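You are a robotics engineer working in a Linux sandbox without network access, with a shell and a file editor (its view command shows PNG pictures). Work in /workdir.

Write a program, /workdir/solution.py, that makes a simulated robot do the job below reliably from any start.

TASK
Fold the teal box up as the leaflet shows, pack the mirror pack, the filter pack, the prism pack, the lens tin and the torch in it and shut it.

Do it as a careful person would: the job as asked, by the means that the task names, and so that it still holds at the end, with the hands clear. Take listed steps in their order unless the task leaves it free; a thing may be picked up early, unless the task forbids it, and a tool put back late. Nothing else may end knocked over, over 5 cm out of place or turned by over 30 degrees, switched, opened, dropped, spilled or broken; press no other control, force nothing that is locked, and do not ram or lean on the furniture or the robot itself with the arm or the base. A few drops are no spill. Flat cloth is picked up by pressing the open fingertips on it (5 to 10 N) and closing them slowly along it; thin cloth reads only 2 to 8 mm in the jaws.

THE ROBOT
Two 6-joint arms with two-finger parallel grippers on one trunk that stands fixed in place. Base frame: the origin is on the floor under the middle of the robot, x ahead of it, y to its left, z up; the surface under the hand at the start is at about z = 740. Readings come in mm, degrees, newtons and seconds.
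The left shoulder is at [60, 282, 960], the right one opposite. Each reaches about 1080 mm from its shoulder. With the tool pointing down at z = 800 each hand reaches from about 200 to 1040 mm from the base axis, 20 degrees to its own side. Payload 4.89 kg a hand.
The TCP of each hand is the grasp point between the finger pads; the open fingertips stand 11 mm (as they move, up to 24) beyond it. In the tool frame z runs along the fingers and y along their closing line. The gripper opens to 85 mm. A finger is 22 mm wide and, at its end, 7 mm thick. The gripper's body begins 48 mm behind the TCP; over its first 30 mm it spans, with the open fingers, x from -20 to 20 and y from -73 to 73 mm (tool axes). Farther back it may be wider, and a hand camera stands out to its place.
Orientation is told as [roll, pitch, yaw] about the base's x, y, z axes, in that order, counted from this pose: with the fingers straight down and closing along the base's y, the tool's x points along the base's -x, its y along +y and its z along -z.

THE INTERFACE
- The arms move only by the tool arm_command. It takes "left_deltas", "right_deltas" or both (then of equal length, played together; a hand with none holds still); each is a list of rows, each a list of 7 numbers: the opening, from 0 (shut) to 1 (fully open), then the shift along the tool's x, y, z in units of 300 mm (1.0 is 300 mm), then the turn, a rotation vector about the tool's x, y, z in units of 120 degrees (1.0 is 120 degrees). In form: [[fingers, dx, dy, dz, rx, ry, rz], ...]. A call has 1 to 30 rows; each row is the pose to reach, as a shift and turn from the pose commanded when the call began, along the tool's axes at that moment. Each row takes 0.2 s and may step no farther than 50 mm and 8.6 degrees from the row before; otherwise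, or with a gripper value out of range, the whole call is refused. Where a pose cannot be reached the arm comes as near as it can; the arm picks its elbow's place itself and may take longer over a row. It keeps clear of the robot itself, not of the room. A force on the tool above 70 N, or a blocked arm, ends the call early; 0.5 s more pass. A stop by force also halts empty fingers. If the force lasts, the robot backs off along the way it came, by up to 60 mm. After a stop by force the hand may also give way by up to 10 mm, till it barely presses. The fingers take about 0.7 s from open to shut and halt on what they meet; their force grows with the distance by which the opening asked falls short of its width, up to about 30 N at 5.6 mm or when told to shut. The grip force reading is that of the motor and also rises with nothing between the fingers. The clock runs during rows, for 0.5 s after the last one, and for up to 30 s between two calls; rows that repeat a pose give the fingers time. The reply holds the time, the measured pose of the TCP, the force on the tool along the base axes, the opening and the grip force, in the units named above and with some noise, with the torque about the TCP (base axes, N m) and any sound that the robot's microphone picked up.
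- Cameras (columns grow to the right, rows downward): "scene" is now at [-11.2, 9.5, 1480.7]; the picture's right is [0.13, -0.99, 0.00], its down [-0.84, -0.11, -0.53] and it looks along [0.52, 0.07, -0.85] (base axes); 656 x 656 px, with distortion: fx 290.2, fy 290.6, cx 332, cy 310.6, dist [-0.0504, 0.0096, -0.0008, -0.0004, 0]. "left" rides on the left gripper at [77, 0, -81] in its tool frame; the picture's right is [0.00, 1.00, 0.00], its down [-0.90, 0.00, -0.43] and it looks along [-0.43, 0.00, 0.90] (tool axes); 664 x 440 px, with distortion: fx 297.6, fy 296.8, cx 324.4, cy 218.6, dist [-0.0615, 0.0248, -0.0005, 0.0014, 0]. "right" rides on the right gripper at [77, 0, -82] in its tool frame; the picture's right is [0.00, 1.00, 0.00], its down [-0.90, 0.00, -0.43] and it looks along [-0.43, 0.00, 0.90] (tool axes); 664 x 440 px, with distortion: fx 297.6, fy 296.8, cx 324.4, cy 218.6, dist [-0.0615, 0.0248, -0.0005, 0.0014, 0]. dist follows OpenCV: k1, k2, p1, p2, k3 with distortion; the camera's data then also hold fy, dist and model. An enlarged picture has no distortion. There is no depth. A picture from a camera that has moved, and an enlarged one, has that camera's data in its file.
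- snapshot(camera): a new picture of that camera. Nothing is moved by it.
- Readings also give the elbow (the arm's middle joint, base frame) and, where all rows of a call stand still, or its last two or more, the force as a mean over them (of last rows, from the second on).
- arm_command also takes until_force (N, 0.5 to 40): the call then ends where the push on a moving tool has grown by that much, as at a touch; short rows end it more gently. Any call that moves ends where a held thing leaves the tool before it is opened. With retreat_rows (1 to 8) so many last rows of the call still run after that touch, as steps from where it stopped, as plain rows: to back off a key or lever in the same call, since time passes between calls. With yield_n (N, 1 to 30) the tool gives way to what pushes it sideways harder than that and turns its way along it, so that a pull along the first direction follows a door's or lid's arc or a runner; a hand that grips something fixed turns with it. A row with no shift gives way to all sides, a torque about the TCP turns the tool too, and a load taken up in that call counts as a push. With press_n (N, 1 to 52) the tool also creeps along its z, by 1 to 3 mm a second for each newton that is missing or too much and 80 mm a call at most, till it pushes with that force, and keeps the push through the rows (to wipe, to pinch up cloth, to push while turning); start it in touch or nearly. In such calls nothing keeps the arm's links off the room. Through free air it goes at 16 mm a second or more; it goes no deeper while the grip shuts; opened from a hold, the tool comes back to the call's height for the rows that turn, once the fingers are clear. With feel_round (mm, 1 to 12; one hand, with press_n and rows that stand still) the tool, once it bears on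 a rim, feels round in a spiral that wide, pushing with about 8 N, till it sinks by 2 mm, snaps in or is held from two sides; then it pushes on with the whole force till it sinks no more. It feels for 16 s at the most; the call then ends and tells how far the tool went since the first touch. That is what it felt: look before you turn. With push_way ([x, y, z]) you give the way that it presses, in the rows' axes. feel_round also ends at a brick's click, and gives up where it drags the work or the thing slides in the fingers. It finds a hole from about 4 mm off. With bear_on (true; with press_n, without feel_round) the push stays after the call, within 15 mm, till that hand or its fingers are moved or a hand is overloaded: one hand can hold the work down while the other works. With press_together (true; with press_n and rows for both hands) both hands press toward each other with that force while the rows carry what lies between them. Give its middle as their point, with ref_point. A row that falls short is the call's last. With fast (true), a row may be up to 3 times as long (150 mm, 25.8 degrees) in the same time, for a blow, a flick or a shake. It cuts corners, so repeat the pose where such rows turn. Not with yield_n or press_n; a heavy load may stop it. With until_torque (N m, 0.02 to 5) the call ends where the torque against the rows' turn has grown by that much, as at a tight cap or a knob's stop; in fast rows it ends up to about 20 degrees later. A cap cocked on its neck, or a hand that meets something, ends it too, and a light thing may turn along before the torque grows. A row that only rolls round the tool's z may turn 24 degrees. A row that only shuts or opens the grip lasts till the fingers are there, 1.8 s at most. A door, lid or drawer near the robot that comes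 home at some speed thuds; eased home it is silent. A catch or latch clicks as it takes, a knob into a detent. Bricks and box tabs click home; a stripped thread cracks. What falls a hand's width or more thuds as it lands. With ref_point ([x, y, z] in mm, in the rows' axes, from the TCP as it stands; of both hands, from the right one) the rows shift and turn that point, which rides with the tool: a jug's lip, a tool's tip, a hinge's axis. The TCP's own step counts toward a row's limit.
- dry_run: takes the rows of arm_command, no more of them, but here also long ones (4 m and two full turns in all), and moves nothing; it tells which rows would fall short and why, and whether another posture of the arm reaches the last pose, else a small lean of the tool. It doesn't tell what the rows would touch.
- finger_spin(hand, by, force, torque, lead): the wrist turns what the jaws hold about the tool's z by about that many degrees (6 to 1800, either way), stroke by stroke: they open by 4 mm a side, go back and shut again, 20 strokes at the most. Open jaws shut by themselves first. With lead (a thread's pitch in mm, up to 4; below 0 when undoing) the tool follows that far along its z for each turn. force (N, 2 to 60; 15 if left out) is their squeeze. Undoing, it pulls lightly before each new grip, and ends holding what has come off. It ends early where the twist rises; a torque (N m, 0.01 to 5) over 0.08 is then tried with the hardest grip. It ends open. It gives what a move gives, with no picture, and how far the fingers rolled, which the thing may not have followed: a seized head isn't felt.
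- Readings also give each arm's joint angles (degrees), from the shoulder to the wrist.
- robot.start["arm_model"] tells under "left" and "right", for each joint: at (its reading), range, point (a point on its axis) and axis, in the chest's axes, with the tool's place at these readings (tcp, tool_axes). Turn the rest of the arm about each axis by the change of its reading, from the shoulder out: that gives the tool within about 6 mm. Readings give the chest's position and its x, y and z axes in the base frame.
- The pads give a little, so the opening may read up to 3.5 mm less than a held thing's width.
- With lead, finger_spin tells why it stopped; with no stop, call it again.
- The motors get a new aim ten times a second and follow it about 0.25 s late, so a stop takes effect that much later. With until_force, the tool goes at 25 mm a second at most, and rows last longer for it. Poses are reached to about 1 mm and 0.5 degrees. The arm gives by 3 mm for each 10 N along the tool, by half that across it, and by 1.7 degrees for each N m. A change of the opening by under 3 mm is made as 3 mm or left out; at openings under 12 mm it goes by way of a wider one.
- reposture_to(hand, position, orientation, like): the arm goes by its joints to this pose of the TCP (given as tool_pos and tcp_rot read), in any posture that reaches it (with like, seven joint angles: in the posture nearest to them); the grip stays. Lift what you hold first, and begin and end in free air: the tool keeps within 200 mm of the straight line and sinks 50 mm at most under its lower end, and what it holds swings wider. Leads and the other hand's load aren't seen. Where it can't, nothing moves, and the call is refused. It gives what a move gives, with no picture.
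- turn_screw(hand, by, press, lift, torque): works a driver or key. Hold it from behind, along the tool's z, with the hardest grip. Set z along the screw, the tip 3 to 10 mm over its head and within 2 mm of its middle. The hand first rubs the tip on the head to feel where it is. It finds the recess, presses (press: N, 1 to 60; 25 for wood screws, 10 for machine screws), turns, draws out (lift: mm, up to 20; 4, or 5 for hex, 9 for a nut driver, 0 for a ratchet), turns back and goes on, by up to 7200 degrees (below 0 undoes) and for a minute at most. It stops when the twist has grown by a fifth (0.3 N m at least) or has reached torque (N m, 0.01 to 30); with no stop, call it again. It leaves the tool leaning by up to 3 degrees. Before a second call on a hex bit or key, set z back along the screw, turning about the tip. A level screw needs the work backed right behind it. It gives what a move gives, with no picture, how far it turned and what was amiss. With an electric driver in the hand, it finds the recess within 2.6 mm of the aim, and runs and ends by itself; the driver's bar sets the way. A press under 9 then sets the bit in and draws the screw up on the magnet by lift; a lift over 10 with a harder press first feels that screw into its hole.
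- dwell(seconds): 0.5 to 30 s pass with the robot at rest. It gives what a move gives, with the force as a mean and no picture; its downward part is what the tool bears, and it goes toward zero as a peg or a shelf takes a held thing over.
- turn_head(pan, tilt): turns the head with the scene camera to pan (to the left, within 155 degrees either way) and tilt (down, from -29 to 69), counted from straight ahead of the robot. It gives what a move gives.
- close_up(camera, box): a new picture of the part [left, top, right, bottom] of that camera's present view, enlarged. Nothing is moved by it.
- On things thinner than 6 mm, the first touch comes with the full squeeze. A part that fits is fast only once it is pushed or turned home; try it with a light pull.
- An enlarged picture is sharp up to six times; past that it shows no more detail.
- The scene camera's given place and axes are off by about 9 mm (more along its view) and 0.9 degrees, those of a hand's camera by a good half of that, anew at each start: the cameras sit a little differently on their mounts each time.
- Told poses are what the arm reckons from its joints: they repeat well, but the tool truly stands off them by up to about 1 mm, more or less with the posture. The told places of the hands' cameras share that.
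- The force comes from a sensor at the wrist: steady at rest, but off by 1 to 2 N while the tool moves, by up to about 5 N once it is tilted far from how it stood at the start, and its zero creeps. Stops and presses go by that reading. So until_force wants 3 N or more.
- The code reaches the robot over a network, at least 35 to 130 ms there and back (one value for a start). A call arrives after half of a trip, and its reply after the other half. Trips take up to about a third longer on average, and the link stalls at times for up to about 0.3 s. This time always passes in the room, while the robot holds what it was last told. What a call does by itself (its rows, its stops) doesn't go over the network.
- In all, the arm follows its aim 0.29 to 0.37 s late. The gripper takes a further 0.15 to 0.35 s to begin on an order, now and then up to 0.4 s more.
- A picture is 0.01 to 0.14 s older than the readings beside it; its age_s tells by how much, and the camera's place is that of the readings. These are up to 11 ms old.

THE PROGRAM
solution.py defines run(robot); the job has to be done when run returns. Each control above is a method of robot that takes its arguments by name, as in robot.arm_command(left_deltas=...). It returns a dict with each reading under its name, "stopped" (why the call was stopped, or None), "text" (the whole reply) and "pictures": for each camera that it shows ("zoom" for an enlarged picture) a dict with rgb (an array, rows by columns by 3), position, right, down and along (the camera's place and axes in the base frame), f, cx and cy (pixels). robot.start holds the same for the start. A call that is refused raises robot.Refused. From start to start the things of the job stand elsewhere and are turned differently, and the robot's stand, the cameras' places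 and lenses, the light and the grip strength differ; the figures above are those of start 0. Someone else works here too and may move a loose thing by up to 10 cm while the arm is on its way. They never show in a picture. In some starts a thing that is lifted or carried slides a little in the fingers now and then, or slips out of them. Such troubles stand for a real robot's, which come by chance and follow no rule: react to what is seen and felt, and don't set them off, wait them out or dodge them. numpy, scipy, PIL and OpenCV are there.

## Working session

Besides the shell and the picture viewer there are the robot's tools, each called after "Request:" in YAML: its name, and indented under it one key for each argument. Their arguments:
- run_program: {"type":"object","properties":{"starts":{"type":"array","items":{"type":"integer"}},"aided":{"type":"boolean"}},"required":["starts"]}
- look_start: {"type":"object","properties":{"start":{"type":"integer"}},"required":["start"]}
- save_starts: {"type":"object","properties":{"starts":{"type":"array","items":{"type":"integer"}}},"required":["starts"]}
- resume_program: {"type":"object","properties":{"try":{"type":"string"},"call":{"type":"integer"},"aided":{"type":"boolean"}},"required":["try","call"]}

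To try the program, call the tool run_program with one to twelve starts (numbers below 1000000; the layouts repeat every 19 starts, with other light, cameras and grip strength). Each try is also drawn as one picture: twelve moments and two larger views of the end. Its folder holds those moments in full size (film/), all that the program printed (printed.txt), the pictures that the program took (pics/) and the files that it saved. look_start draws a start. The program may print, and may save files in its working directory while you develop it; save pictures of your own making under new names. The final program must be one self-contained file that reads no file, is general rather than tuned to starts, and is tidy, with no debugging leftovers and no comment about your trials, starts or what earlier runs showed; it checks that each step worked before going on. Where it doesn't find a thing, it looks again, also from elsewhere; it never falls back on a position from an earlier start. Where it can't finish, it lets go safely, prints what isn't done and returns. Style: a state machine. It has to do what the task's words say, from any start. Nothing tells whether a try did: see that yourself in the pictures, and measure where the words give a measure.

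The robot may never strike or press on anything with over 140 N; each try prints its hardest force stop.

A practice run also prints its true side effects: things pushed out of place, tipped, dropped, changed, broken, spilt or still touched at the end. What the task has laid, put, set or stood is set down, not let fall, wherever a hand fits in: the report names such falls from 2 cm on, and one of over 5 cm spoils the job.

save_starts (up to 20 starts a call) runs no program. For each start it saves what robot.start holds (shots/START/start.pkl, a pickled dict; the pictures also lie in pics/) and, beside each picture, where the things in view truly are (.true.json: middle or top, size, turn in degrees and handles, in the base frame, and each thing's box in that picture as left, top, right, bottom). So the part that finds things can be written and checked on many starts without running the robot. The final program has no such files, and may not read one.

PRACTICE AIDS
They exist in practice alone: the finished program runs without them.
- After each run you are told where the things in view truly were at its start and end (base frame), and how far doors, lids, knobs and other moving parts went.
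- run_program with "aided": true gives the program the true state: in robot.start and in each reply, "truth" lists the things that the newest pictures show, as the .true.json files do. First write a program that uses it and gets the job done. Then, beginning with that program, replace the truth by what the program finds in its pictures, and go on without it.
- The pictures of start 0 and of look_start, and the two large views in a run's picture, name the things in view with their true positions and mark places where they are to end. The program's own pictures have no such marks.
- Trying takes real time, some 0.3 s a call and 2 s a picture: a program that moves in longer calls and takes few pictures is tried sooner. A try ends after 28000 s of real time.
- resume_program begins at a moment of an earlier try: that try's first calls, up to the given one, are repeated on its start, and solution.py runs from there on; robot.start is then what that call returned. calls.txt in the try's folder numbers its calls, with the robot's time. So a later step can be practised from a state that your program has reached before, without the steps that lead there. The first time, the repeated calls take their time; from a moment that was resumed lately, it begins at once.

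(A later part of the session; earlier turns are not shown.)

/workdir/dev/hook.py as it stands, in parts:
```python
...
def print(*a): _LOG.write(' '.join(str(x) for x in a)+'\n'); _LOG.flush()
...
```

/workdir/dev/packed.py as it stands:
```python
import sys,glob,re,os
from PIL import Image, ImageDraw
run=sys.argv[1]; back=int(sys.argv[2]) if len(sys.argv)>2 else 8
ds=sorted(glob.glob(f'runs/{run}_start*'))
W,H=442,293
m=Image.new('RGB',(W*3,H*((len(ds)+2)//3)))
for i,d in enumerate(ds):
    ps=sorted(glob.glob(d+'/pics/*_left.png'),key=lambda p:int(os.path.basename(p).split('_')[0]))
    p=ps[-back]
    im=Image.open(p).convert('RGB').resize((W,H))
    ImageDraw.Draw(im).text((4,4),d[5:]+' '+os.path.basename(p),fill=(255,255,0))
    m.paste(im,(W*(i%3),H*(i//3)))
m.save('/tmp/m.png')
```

View /tmp/m.png

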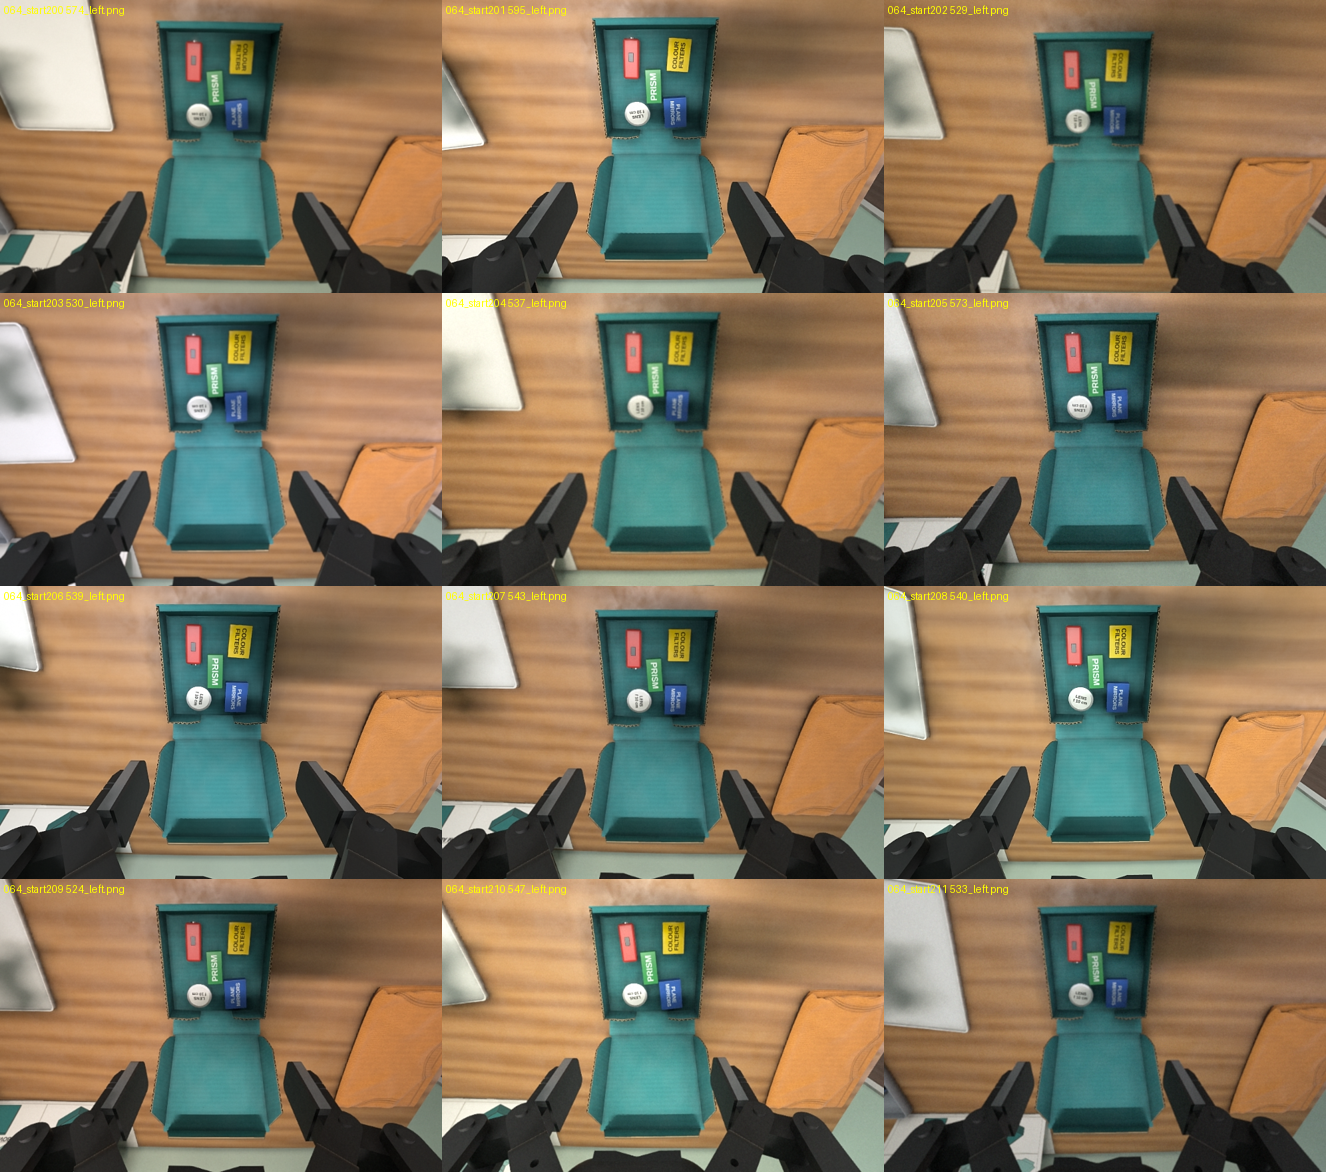

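```bash
cd /workdir && python3 dev/packed.py 064 1 && cp /tmp/m.png /tmp/end.png && cat > dev/packseq.py <<'E'
import sys,glob,re,os
from PIL import Image, ImageDraw
d=sys.argv[1]; lo,hi=int(sys.argv[2]),int(sys.argv[3])
ps=sorted(glob.glob(d+'/pics/*_right.png'),key=lambda p:int(os.path.basename(p).split('_')[0]))
ps=[p for p in ps if lo<=int(os.path.basename(p).split('_')[0])<=hi]
W,H=332,220
m=Image.new('RGB',(W*4,H*((len(ps)+3)//4)))
for i,p in enumerate(ps):
    im=Image.open(p).convert('RGB').resize((W,H))
    ImageDraw.Draw(im).text((4,4),os.path.basename(p),fill=(255,0,255))
    m.paste(im,(W*(i%4),H*(i//4)))
m.save(sys.argv[4]); print(len(ps))
E
for s in 200 201 205 210; do ls runs/064_start$s/pics | grep right.png | sort -n | tr '\n' ' ' | sed 's/_right.png//g'; echo; done
```

```text
000 017 020 022 086 115 188 216 397 399 401 407 408 425 428 445 447 449 469 471 473 478 479 497 499 501 506 507 525 527 532 533 551 553 555 560 561 
000 018 021 023 088 132 204 231 425 427 429 446 448 467 470 475 476 493 495 501 502 519 521 527 528 545 547 549 554 555 573 575 580 581 
000 017 020 022 034 116 189 217 401 403 405 422 424 444 446 451 452 470 472 474 479 480 498 500 502 507 508 526 528 533 534 552 554 559 560 
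000 016 019 021 033 115 188 216 399 401 421 423 428 429 447 449 455 456 473 475 480 481 499 501 506 507 525 527 532 533 
```

View /tmp/end.png

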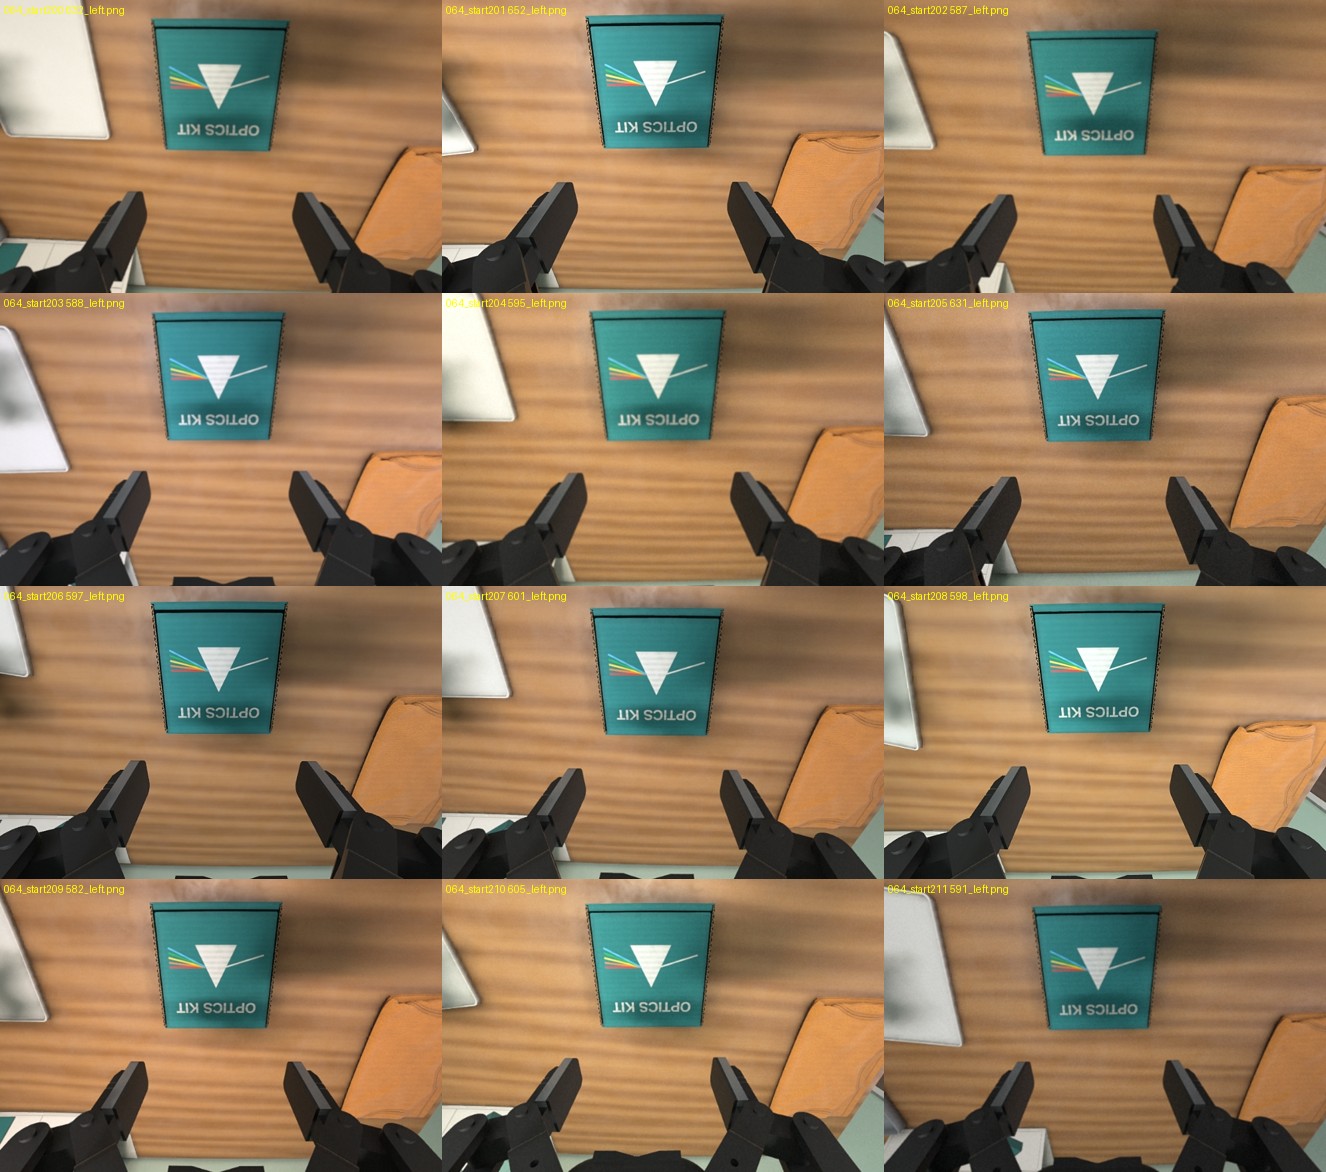

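```bash
cd /workdir && python3 dev/packseq.py runs/064_start200 425 479 /tmp/a.png; python3 dev/packseq.py runs/064_start201 425 476 /tmp/b.png; python3 dev/packseq.py runs/064_start205 401 452 /tmp/c.png; python3 dev/packseq.py runs/064_start210 399 449 /tmp/d.png; python3 - <<'E'
from PIL import Image
ims=[Image.open(f'/tmp/{c}.png') for c in 'abcd']
m=Image.new('RGB',(ims[0].width,sum(i.height for i in ims)+30))
y=0
for i in ims: m.paste(i,(0,y)); y+=i.height+10
m=m.resize((int(m.width*0.85),int(m.height*0.85)))
m.save('/tmp/m.png'); print(m.size)
E
```

```text
10
9
9
8
(1128, 2082)
```

View /tmp/m.png

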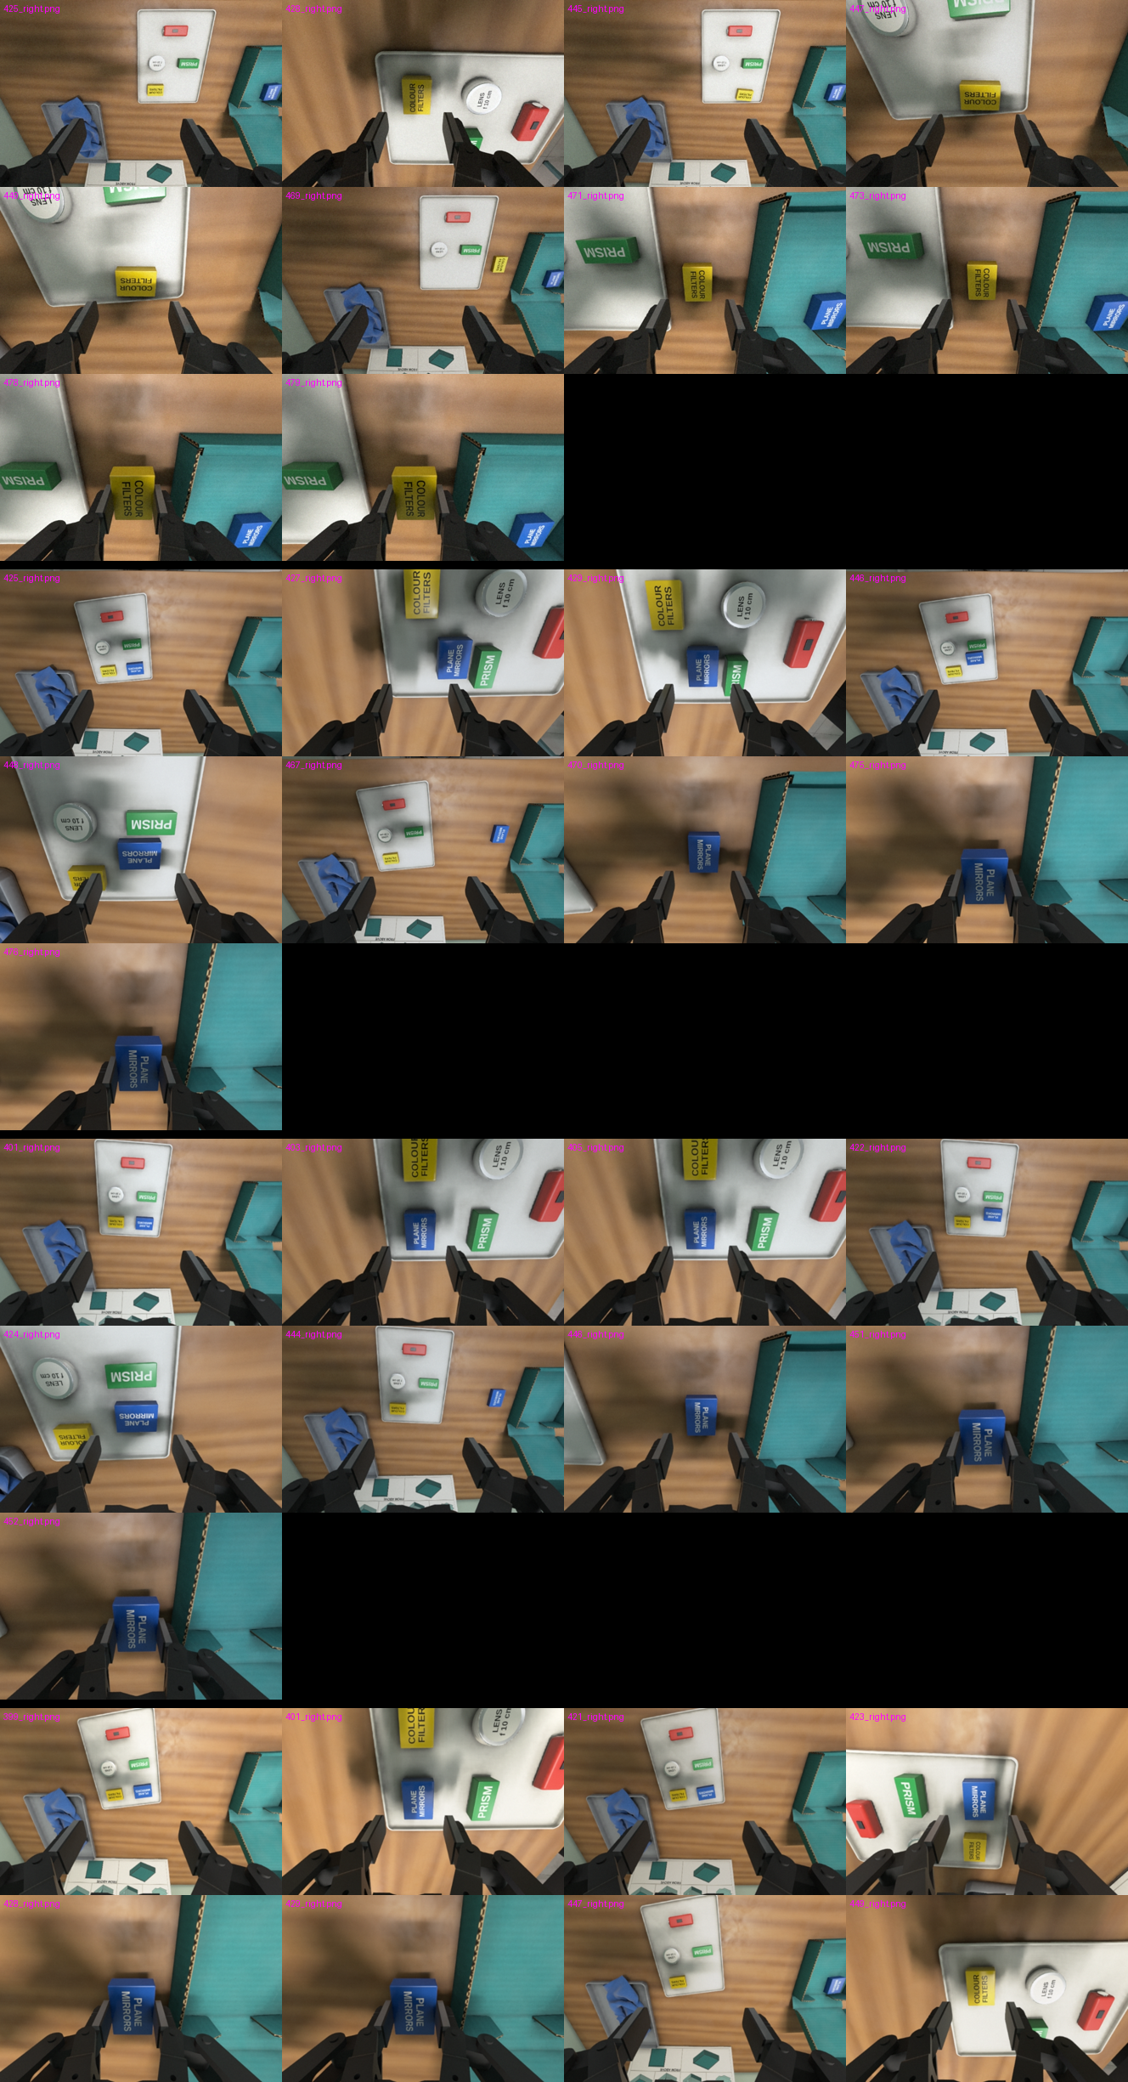

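Request:
run_program:
  starts: [212,213,214,215,216,217,218,219,220,221,222,223]
  aided: false

```text
start 212: the program ran to its end; ended at 1231 s after 533 calls; force stops 0; side effects: none; picture: runs/065_start212/film.png
truly, at the start (base frame, mm): teal box middle [400.0, 193.0, 741.0], turned -69.0 degrees; mirror pack middle [355.0, -195.0, 753.0], turned 122.0 degrees; teal box inside top [401.0, 194.0, 743.0], turned -69.0 degrees; filter pack middle [307.0, -119.0, 752.0], turned 122.0 degrees; prism pack middle [427.0, -150.0, 755.0], turned 122.0 degrees; lens tin middle [379.0, -74.0, 753.0], turned 122.0 degrees; torch middle [475.0, -67.0, 753.0], turned 122.0 degrees; teal box lid flap middle [709.0, 314.0, 741.0], turned to 0.0 degrees (shut 90.0, open 0.0); teal box lid middle [611.0, 276.0, 741.0], turned to 0.0 degrees (shut 90.0, open 0.0); blue cloth middle [611.0, -358.0, 766.0], its own corners [[733.0, -355.0, 745.0], [625.0, -395.0, 745.0], [490.0, -385.0, 764.0], [623.0, -365.0, 792.0]], 20% lying open; teal box right lid wing middle [650.0, 183.0, 741.0], turned to 0.0 degrees (shut 90.0, open 0.0); grey tray middle [635.0, -385.0, 752.0], turned -180.0 degrees; teal box left lid wing middle [577.0, 371.0, 741.0], turned to 0.0 degrees (shut 90.0, open 0.0); teal box back wall middle [508.0, 236.0, 741.0], turned to -0.0 degrees (shut 90.0, open 0.0); teal box right back ear middle [547.0, 132.0, 741.0], turned to 0.0 degrees (shut 90.0, open 0.0); kit box leaflet middle [889.0, -149.0, 873.0], turned -91.0 degrees
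truly, at the end (base frame, mm): teal box middle [439.0, 294.0, 741.0], turned -91.0 degrees; teal box inside top [441.0, 294.0, 743.0], turned -91.0 degrees; cream goods tray middle [403.0, -112.0, 746.0], turned 122.0 degrees; teal box left lid wing middle [443.0, 376.0, 771.0], turned to 87.8 degrees (shut 90.0, open 0.0); teal box left side middle [440.0, 380.0, 766.0], turned to 89.7 degrees (shut 90.0, open 0.0); orange t-shirt middle [645.0, 705.0, 746.0], its own corners (two of the hem, then the upper outer ends) [[811.0, 829.0, 742.0], [478.0, 829.0, 742.0], [576.0, 726.0, 745.0], [713.0, 722.0, 745.0]], the middle of its top edge [645.0, 805.0, 746.0], 49% lying open; teal box lid middle [446.0, 294.0, 789.0], turned to 91.8 degrees (shut 90.0, open 0.0); teal box right side middle [438.0, 207.0, 766.0], turned to 89.2 degrees (shut 90.0, open 0.0); teal box right lid wing middle [441.0, 211.0, 771.0], turned to 87.7 degrees (shut 90.0, open 0.0); teal box wall top middle [351.0, 295.0, 790.0], turned to 89.9 degrees (shut 90.0, open 0.0); teal box lid flap middle [359.0, 295.0, 769.0], turned to 88.0 degrees (shut 90.0, open 0.0); teal box back wall middle [531.0, 293.0, 766.0], turned to 88.3 degrees (shut 90.0, open 0.0); teal box inner wall middle [354.0, 295.0, 766.0], turned to 89.3 degrees (shut 90.0, open 0.0); teal box front wall middle [347.0, 295.0, 766.0], turned to 89.4 degrees (shut 90.0, open 0.0); blue cloth middle [611.0, -358.0, 766.0], its own corners [[733.0, -355.0, 745.0], [625.0, -395.0, 745.0], [490.0, -385.0, 764.0], [623.0, -365.0, 792.0]], 20% lying open; grey tray middle [635.0, -385.0, 752.0], turned -180.0 degrees
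truly, parts that move: teal box lid flap turns from 90 (shut) to 0 (open) degrees: 0 at the start, 0 to 121.9 on the way, 88 at the end; teal box lid turns from 90 (shut) to 0 (open) degrees: 0 at the start, -0.2 to 91.8 on the way, 91.8 at the end; teal box right lid wing turns from 90 (shut) to 0 (open) degrees: 0 at the start, 0 to 126.6 on the way, 87.7 at the end; teal box left lid wing turns from 90 (shut) to 0 (open) degrees: 0 at the start, 0 to 127.8 on the way, 87.8 at the end; teal box back wall turns from 90 (shut) to 0 (open) degrees: -0 at the start, -0.3 to 90.1 on the way, 88.3 at the end; teal box right back ear turns from 90 (shut) to 0 (open) degrees: 0 at the start, -20.1 to 146.6 on the way, 89.5 at the end; teal box right front ear turns from 90 (shut) to 0 (open) degrees: -0 at the start, -20.1 to 137.1 on the way, 89.6 at the end; teal box right side turns from 90 (shut) to 0 (open) degrees: 0 at the start, 0 to 143.3 on the way, 89.2 at the end
The box is packed and shut.

start 213: the program ran to its end; ended at 1271 s after 575 calls; force stops 0; side effects: none; picture: runs/065_start213/film.png
truly, at the start (base frame, mm): teal box middle [391.0, 214.0, 741.0], turned -69.0 degrees; mirror pack middle [332.0, -195.0, 753.0], turned 121.0 degrees; teal box inside top [392.0, 215.0, 743.0], turned -69.0 degrees; filter pack middle [285.0, -119.0, 752.0], turned 121.0 degrees; prism pack middle [404.0, -151.0, 755.0], turned 121.0 degrees; lens tin middle [358.0, -74.0, 753.0], turned 121.0 degrees; torch middle [454.0, -69.0, 753.0], turned 121.0 degrees; teal box right lid wing middle [641.0, 204.0, 741.0], turned to 0.0 degrees (shut 90.0, open 0.0); teal box lid middle [601.0, 297.0, 741.0], turned to 0.0 degrees (shut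 90.0, open 0.0); teal box right back ear middle [538.0, 153.0, 741.0], turned to 0.0 degrees (shut 90.0, open 0.0); teal box lid flap middle [700.0, 335.0, 741.0], turned to 0.0 degrees (shut 90.0, open 0.0); blue cloth middle [611.0, -358.0, 766.0], its own corners [[733.0, -355.0, 745.0], [625.0, -395.0, 745.0], [490.0, -385.0, 764.0], [623.0, -365.0, 792.0]], 20% lying open; teal box back wall middle [498.0, 256.0, 741.0], turned to -0.0 degrees (shut 90.0, open 0.0); grey tray middle [635.0, -385.0, 752.0], turned -180.0 degrees; teal box left lid wing middle [568.0, 391.0, 741.0], turned to 0.0 degrees (shut 90.0, open 0.0); teal box right side middle [431.0, 111.0, 741.0], turned to 0.0 degrees (shut 90.0, open 0.0)
truly, at the end (base frame, mm): teal box middle [436.0, 297.0, 741.0], turned -91.0 degrees; teal box inside top [438.0, 296.0, 743.0], turned -91.0 degrees; cream goods tray middle [381.0, -113.0, 746.0], turned 121.0 degrees; teal box left lid wing middle [439.0, 379.0, 771.0], turned to 87.8 degrees (shut 90.0, open 0.0); teal box left side middle [437.0, 383.0, 766.0], turned to 89.7 degrees (shut 90.0, open 0.0); orange t-shirt middle [645.0, 705.0, 746.0], its own corners (two of the hem, then the upper outer ends) [[811.0, 829.0, 742.0], [478.0, 829.0, 742.0], [576.0, 726.0, 745.0], [713.0, 722.0, 745.0]], the middle of its top edge [645.0, 805.0, 746.0], 49% lying open; teal box lid middle [442.0, 296.0, 789.0], turned to 90.9 degrees (shut 90.0, open 0.0); teal box right side middle [435.0, 210.0, 766.0], turned to 89.4 degrees (shut 90.0, open 0.0); teal box right lid wing middle [437.0, 214.0, 771.0], turned to 87.7 degrees (shut 90.0, open 0.0); teal box wall top middle [347.0, 298.0, 789.0], turned to 92.3 degrees (shut 90.0, open 0.0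); teal box back wall middle [528.0, 295.0, 766.0], turned to 89.2 degrees (shut 90.0, open 0.0); teal box lid flap middle [355.0, 298.0, 769.0], turned to 89.1 degrees (shut 90.0, open 0.0); teal box inner wall middle [351.0, 298.0, 766.0], turned to 86.8 degrees (shut 90.0, open 0.0); teal box front wall middle [344.0, 298.0, 766.0], turned to 89.4 degrees (shut 90.0, open 0.0); blue cloth middle [611.0, -358.0, 766.0], its own corners [[733.0, -355.0, 745.0], [625.0, -395.0, 745.0], [490.0, -385.0, 764.0], [623.0, -365.0, 792.0]], 20% lying open; grey tray middle [635.0, -385.0, 752.0], turned -180.0 degrees
truly, parts that move: teal box right lid wing turns from 90 (shut) to 0 (open) degrees: 0 at the start, 0 to 127.2 on the way, 87.7 at the end; teal box lid turns from 90 (shut) to 0 (open) degrees: 0 at the start, -0.2 to 90.9 on the way, 90.9 at the end; teal box right back ear turns from 90 (shut) to 0 (open) degrees: 0 at the start, -27 to 145.6 on the way, 89.5 at the end; teal box lid flap turns from 90 (shut) to 0 (open) degrees: 0 at the start, 0 to 124 on the way, 89.1 at the end; teal box back wall turns from 90 (shut) to 0 (open) degrees: -0 at the start, -0.3 to 90.4 on the way, 89.2 at the end; teal box left lid wing turns from 90 (shut) to 0 (open) degrees: 0 at the start, 0 to 128.2 on the way, 87.8 at the end; teal box right side turns from 90 (shut) to 0 (open) degrees: 0 at the start, 0 to 145.8 on the way, 89.4 at the end; teal box right front ear turns from 90 (shut) to 0 (open) degrees: -0 at the start, -27 to 135.7 on the way, 89.6 at the end
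pack_good: the fingers don't get round the mirror pack
The box is packed and shut.

start 214: the program ran to its end; ended at 1252 s after 586 calls; force stops 0; side effects: none; picture: runs/065_start214/film.png
truly, at the start (base frame, mm): teal box middle [512.0, 309.0, 741.0], turned -51.0 degrees; mirror pack middle [486.0, 62.0, 753.0], turned -20.0 degrees; teal box inside top [513.0, 310.0, 743.0], turned -51.0 degrees; filter pack middle [571.0, 32.0, 752.0], turned -20.0 degrees; prism pack middle [458.0, -18.0, 755.0], turned -20.0 degrees; lens tin middle [543.0, -49.0, 753.0], turned -20.0 degrees; torch middle [472.0, -113.0, 753.0], turned -20.0 degrees; teal box left back ear middle [531.0, 467.0, 741.0], turned to 0.0 degrees (shut 90.0, open 0.0); teal box back wall middle [601.0, 382.0, 741.0], turned to -0.0 degrees (shut 90.0, open 0.0); teal box left lid wing middle [626.0, 532.0, 741.0], turned to 0.0 degrees (shut 90.0, open 0.0); teal box left side middle [442.0, 394.0, 741.0], turned to 0.0 degrees (shut 90.0, open 0.0); teal box lid middle [687.0, 452.0, 741.0], turned to 0.0 degrees (shut 90.0, open 0.0); cream goods tray middle [500.0, -33.0, 746.0], turned -20.0 degrees; teal box right back ear middle [671.0, 296.0, 741.0], turned to 0.0 degrees (shut 90.0, open 0.0); teal box right lid wing middle [753.0, 376.0, 741.0], turned to 0.0 degrees (shut 90.0, open 0.0); teal box right side middle [582.0, 223.0, 741.0], turned to 0.0 degrees (shut 90.0, open 0.0)
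truly, at the end (base frame, mm): teal box middle [433.0, 293.0, 741.0], turned -89.0 degrees; teal box inside top [435.0, 293.0, 743.0], turned -89.0 degrees; cream goods tray middle [499.0, -33.0, 746.0], turned -19.0 degrees; teal box left lid wing middle [435.0, 376.0, 771.0], turned to 87.8 degrees (shut 90.0, open 0.0); teal box left side middle [432.0, 380.0, 766.0], turned to 89.7 degrees (shut 90.0, open 0.0); teal box lid middle [439.0, 293.0, 789.0], turned to 90.9 degrees (shut 90.0, open 0.0); teal box right side middle [435.0, 206.0, 766.0], turned to 89.7 degrees (shut 90.0, open 0.0); teal box right lid wing middle [437.0, 210.0, 771.0], turned to 87.8 degrees (shut 90.0, open 0.0); teal box wall top middle [345.0, 292.0, 789.0], turned to 91.7 degrees (shut 90.0, open 0.0); teal box back wall middle [525.0, 294.0, 766.0], turned to 89.2 degrees (shut 90.0, open 0.0); teal box lid flap middle [352.0, 292.0, 770.0], turned to 89.0 degrees (shut 90.0, open 0.0); teal box inner wall middle [349.0, 292.0, 766.0], turned to 87.5 degrees (shut 90.0, open 0.0); teal box front wall middle [342.0, 292.0, 766.0], turned to 89.4 degrees (shut 90.0, open 0.0); orange t-shirt middle [745.0, 755.0, 746.0], its own corners (two of the hem, then the upper outer ends) [[911.0, 879.0, 742.0], [579.0, 879.0, 742.0], [676.0, 776.0, 745.0], [814.0, 771.0, 745.0]], the middle of its top edge [745.0, 855.0, 746.0], 49% lying open; blue cloth middle [711.0, -309.0, 766.0], its own corners [[833.0, -305.0, 745.0], [725.0, -345.0, 745.0], [590.0, -335.0, 764.0], [723.0, -315.0, 792.0]], 20% lying open
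truly, parts that move: teal box left back ear turns from 90 (shut) to 0 (open) degrees: 0 at the start, -27.9 to 146.6 on the way, 89.5 at the end; teal box back wall turns from 90 (shut) to 0 (open) degrees: -0 at the start, -0.5 to 90.5 on the way, 89.2 at the end; teal box left lid wing turns from 90 (shut) to 0 (open) degrees: 0 at the start, 0 to 128 on the way, 87.8 at the end; teal box left side turns from 90 (shut) to 0 (open) degrees: 0 at the start, 0 to 146.4 on the way, 89.7 at the end; teal box lid turns from 90 (shut) to 0 (open) degrees: 0 at the start, -0.2 to 90.9 on the way, 90.9 at the end; teal box right back ear turns from 90 (shut) to 0 (open) degrees: 0 at the start, -27.9 to 145 on the way, 89.5 at the end; teal box right lid wing turns from 90 (shut) to 0 (open) degrees: 0 at the start, 0 to 127 on the way, 87.8 at the end; teal box right side turns from 90 (shut) to 0 (open) degrees: 0 at the start, 0 to 146.6 on the way, 89.7 at the end
pack_good: the prism pack is not in the fingers
The box is packed and shut.

start 215: the program ran to its end; ended at 1231 s after 559 calls; force stops 0; side effects: none; picture: runs/065_start215/film.png
truly, at the start (base frame, mm): teal box middle [495.0, 92.0, 741.0], turned -50.0 degrees; mirror pack middle [482.0, -207.0, 753.0], turned -92.0 degrees; teal box inside top [496.0, 93.0, 743.0], turned -50.0 degrees; filter pack middle [479.0, -297.0, 752.0], turned -92.0 degrees; prism pack middle [397.0, -203.0, 755.0], turned -92.0 degrees; lens tin middle [394.0, -293.0, 753.0], turned -92.0 degrees; torch middle [310.0, -245.0, 753.0], turned -92.0 degrees; blue cloth middle [611.0, -459.0, 766.0], its own corners [[733.0, -455.0, 745.0], [625.0, -495.0, 745.0], [490.0, -485.0, 764.0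], [623.0, -465.0, 792.0]], 20% lying open; grey tray middle [635.0, -485.0, 752.0], turned 180.0 degrees; cream goods tray middle [395.0, -248.0, 746.0], turned -92.0 degrees; teal box back wall middle [583.0, 167.0, 741.0], turned to -0.0 degrees (shut 90.0, open 0.0); teal box right back ear middle [654.0, 82.0, 741.0], turned to 0.0 degrees (shut 90.0, open 0.0); teal box right side middle [566.0, 7.0, 741.0], turned to 0.0 degrees (shut 90.0, open 0.0); teal box lid middle [668.0, 238.0, 741.0], turned to 0.0 degrees (shut 90.0, open 0.0); teal box right lid wing middle [735.0, 163.0, 741.0], turned to 0.0 degrees (shut 90.0, open 0.0); teal box left back ear middle [511.0, 251.0, 741.0], turned to 0.0 degrees (shut 90.0, open 0.0)
truly, at the end (base frame, mm): teal box middle [434.0, 291.0, 741.0], turned -89.0 degrees; teal box inside top [436.0, 291.0, 743.0], turned -89.0 degrees; teal box left lid wing middle [437.0, 373.0, 770.0], turned to 87.7 degrees (shut 90.0, open 0.0); teal box left side middle [433.0, 377.0, 766.0], turned to 89.5 degrees (shut 90.0, open 0.0); cream goods tray middle [395.0, -248.0, 746.0], turned -92.0 degrees; orange t-shirt middle [645.0, 605.0, 746.0], its own corners (two of the hem, then the upper outer ends) [[811.0, 729.0, 742.0], [479.0, 729.0, 742.0], [576.0, 626.0, 745.0], [714.0, 621.0, 745.0]], the middle of its top edge [645.0, 705.0, 746.0], 49% lying open; teal box right side middle [436.0, 204.0, 766.0], turned to 89.5 degrees (shut 90.0, open 0.0); teal box right lid wing middle [440.0, 208.0, 770.0], turned to 87.7 degrees (shut 90.0, open 0.0); teal box lid middle [441.0, 291.0, 789.0], turned to 92.7 degrees (shut 90.0, open 0.0); teal box wall top middle [346.0, 289.0, 789.0], turned to 92.8 degrees (shut 90.0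, open 0.0); teal box back wall middle [527.0, 292.0, 766.0], turned to 87.8 degrees (shut 90.0, open 0.0); teal box lid flap middle [354.0, 289.0, 768.0], turned to 87.0 degrees (shut 90.0, open 0.0); teal box inner wall middle [350.0, 289.0, 766.0], turned to 86.4 degrees (shut 90.0, open 0.0); teal box front wall middle [343.0, 289.0, 766.0], turned to 89.4 degrees (shut 90.0, open 0.0)
truly, parts that move: teal box back wall turns from 90 (shut) to 0 (open) degrees: -0 at the start, -0 to 90.5 on the way, 87.8 at the end; teal box right back ear turns from 90 (shut) to 0 (open) degrees: 0 at the start, -27.9 to 144.4 on the way, 89.4 at the end; teal box right side turns from 90 (shut) to 0 (open) degrees: 0 at the start, 0 to 146.6 on the way, 89.5 at the end; teal box lid turns from 90 (shut) to 0 (open) degrees: 0 at the start, -0.2 to 92.7 on the way, 92.7 at the end; teal box right lid wing turns from 90 (shut) to 0 (open) degrees: 0 at the start, 0 to 126.7 on the way, 87.7 at the end; teal box left back ear turns from 90 (shut) to 0 (open) degrees: 0 at the start, -27.9 to 146 on the way, 89.4 at the end; teal box right front ear turns from 90 (shut) to 0 (open) degrees: -0 at the start, -27.9 to 136 on the way, 89.6 at the end; teal box inner wall turns from 90 (shut) to 0 (open) degrees: 0 at the start, 0 to 109.4 on the way, 86.4 at the end
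pack_good: a good has slipped out of the fingers
The box is packed and shut.

start 216: the program ran to its end; ended at 1142 s after 526 calls; force stops 0; side effects: none; picture: runs/065_start216/film.png
truly, at the start (base frame, mm): teal box middle [420.0, 222.0, 741.0], turned -47.0 degrees; mirror pack middle [482.0, -100.0, 753.0], turned -93.0 degrees; teal box inside top [421.0, 223.0, 743.0], turned -47.0 degrees; filter pack middle [478.0, -190.0, 752.0], turned -93.0 degrees; prism pack middle [397.0, -96.0, 755.0], turned -93.0 degrees; lens tin middle [393.0, -186.0, 753.0], turned -93.0 degrees; torch middle [310.0, -137.0, 753.0], turned -93.0 degrees; teal box right back ear middle [580.0, 220.0, 741.0], turned to 0.0 degrees (shut 90.0, open 0.0); blue cloth middle [611.0, -359.0, 766.0], its own corners [[733.0, -355.0, 745.0], [625.0, -395.0, 745.0], [490.0, -385.0, 764.0], [623.0, -365.0, 792.0]], 20% lying open; teal box right lid wing middle [657.0, 305.0, 741.0], turned to 0.0 degrees (shut 90.0, open 0.0); teal box back wall middle [505.0, 301.0, 741.0], turned to -0.0 degrees (shut 90.0, open 0.0); teal box right side middle [495.0, 141.0, 741.0], turned to 0.0 degrees (shut 90.0, open 0.0); teal box lid middle [586.0, 376.0, 741.0], turned to 0.0 degrees (shut 90.0, open 0.0); grey tray middle [635.0, -385.0, 752.0], turned 180.0 degrees; teal box lid flap middle [663.0, 448.0, 741.0], turned to 0.0 degrees (shut 90.0, open 0.0); cream goods tray middle [395.0, -141.0, 746.0], turned -93.0 degrees
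truly, at the end (base frame, mm): teal box middle [435.0, 296.0, 741.0], turned -89.0 degrees; teal box inside top [437.0, 296.0, 743.0], turned -89.0 degrees; cream goods tray middle [395.0, -141.0, 746.0], turned -93.0 degrees; teal box left lid wing middle [436.0, 379.0, 770.0], turned to 87.7 degrees (shut 90.0, open 0.0); teal box left side middle [433.0, 382.0, 766.0], turned to 89.5 degrees (shut 90.0, open 0.0); orange t-shirt middle [645.0, 705.0, 746.0], its own corners (two of the hem, then the upper outer ends) [[811.0, 829.0, 742.0], [479.0, 829.0, 742.0], [576.0, 726.0, 745.0], [714.0, 721.0, 745.0]], the middle of its top edge [645.0, 805.0, 746.0], 49% lying open; teal box lid middle [441.0, 296.0, 789.0], turned to 91.4 degrees (shut 90.0, open 0.0); teal box right side middle [437.0, 209.0, 766.0], turned to 89.6 degrees (shut 90.0, open 0.0); teal box right lid wing middle [440.0, 213.0, 770.0], turned to 87.8 degrees (shut 90.0, open 0.0); teal box wall top middle [346.0, 294.0, 789.0], turned to 93.0 degrees (shut 90.0, open 0.0); teal box back wall middle [527.0, 298.0, 766.0], turned to 89.0 degrees (shut 90.0, open 0.0); teal box lid flap middle [354.0, 294.0, 769.0], turned to 88.6 degrees (shut 90.0, open 0.0); teal box inner wall middle [350.0, 294.0, 766.0], turned to 86.1 degrees (shut 90.0, open 0.0); teal box front wall middle [343.0, 294.0, 766.0], turned to 89.4 degrees (shut 90.0, open 0.0); blue cloth middle [611.0, -359.0, 766.0], its own corners [[733.0, -355.0, 745.0], [625.0, -395.0, 745.0], [490.0, -385.0, 764.0], [623.0, -365.0, 792.0]], 20% lying open; grey tray middle [635.0, -385.0, 752.0], turned 180.0 degrees
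truly, parts that move: teal box right back ear turns from 90 (shut) to 0 (open) degrees: 0 at the start, -27.9 to 144.2 on the way, 89.5 at the end; teal box right lid wing turns from 90 (shut) to 0 (open) degrees: 0 at the start, -0.7 to 127.5 on the way, 87.8 at the end; teal box back wall turns from 90 (shut) to 0 (open) degrees: -0 at the start, -0.2 to 90.5 on the way, 89 at the end; teal box right side turns from 90 (shut) to 0 (open) degrees: 0 at the start, 0 to 146.6 on the way, 89.6 at the end; teal box lid turns from 90 (shut) to 0 (open) degrees: 0 at the start, -0.2 to 91.4 on the way, 91.4 at the end; teal box lid flap turns from 90 (shut) to 0 (open) degrees: 0 at the start, 0 to 123.9 on the way, 88.6 at the end; teal box right front ear turns from 90 (shut) to 0 (open) degrees: -0 at the start, -27.9 to 136.7 on the way, 89.6 at the end; teal box inner wall turns from 90 (shut) to 0 (open) degrees: 0 at the start, 0 to 109 on the way, 86.1 at the end
The box is packed and shut.

start 217: the program ran to its end; ended at 1206 s after 542 calls; force stops 0; side effects: none; picture: runs/065_start217/film.png
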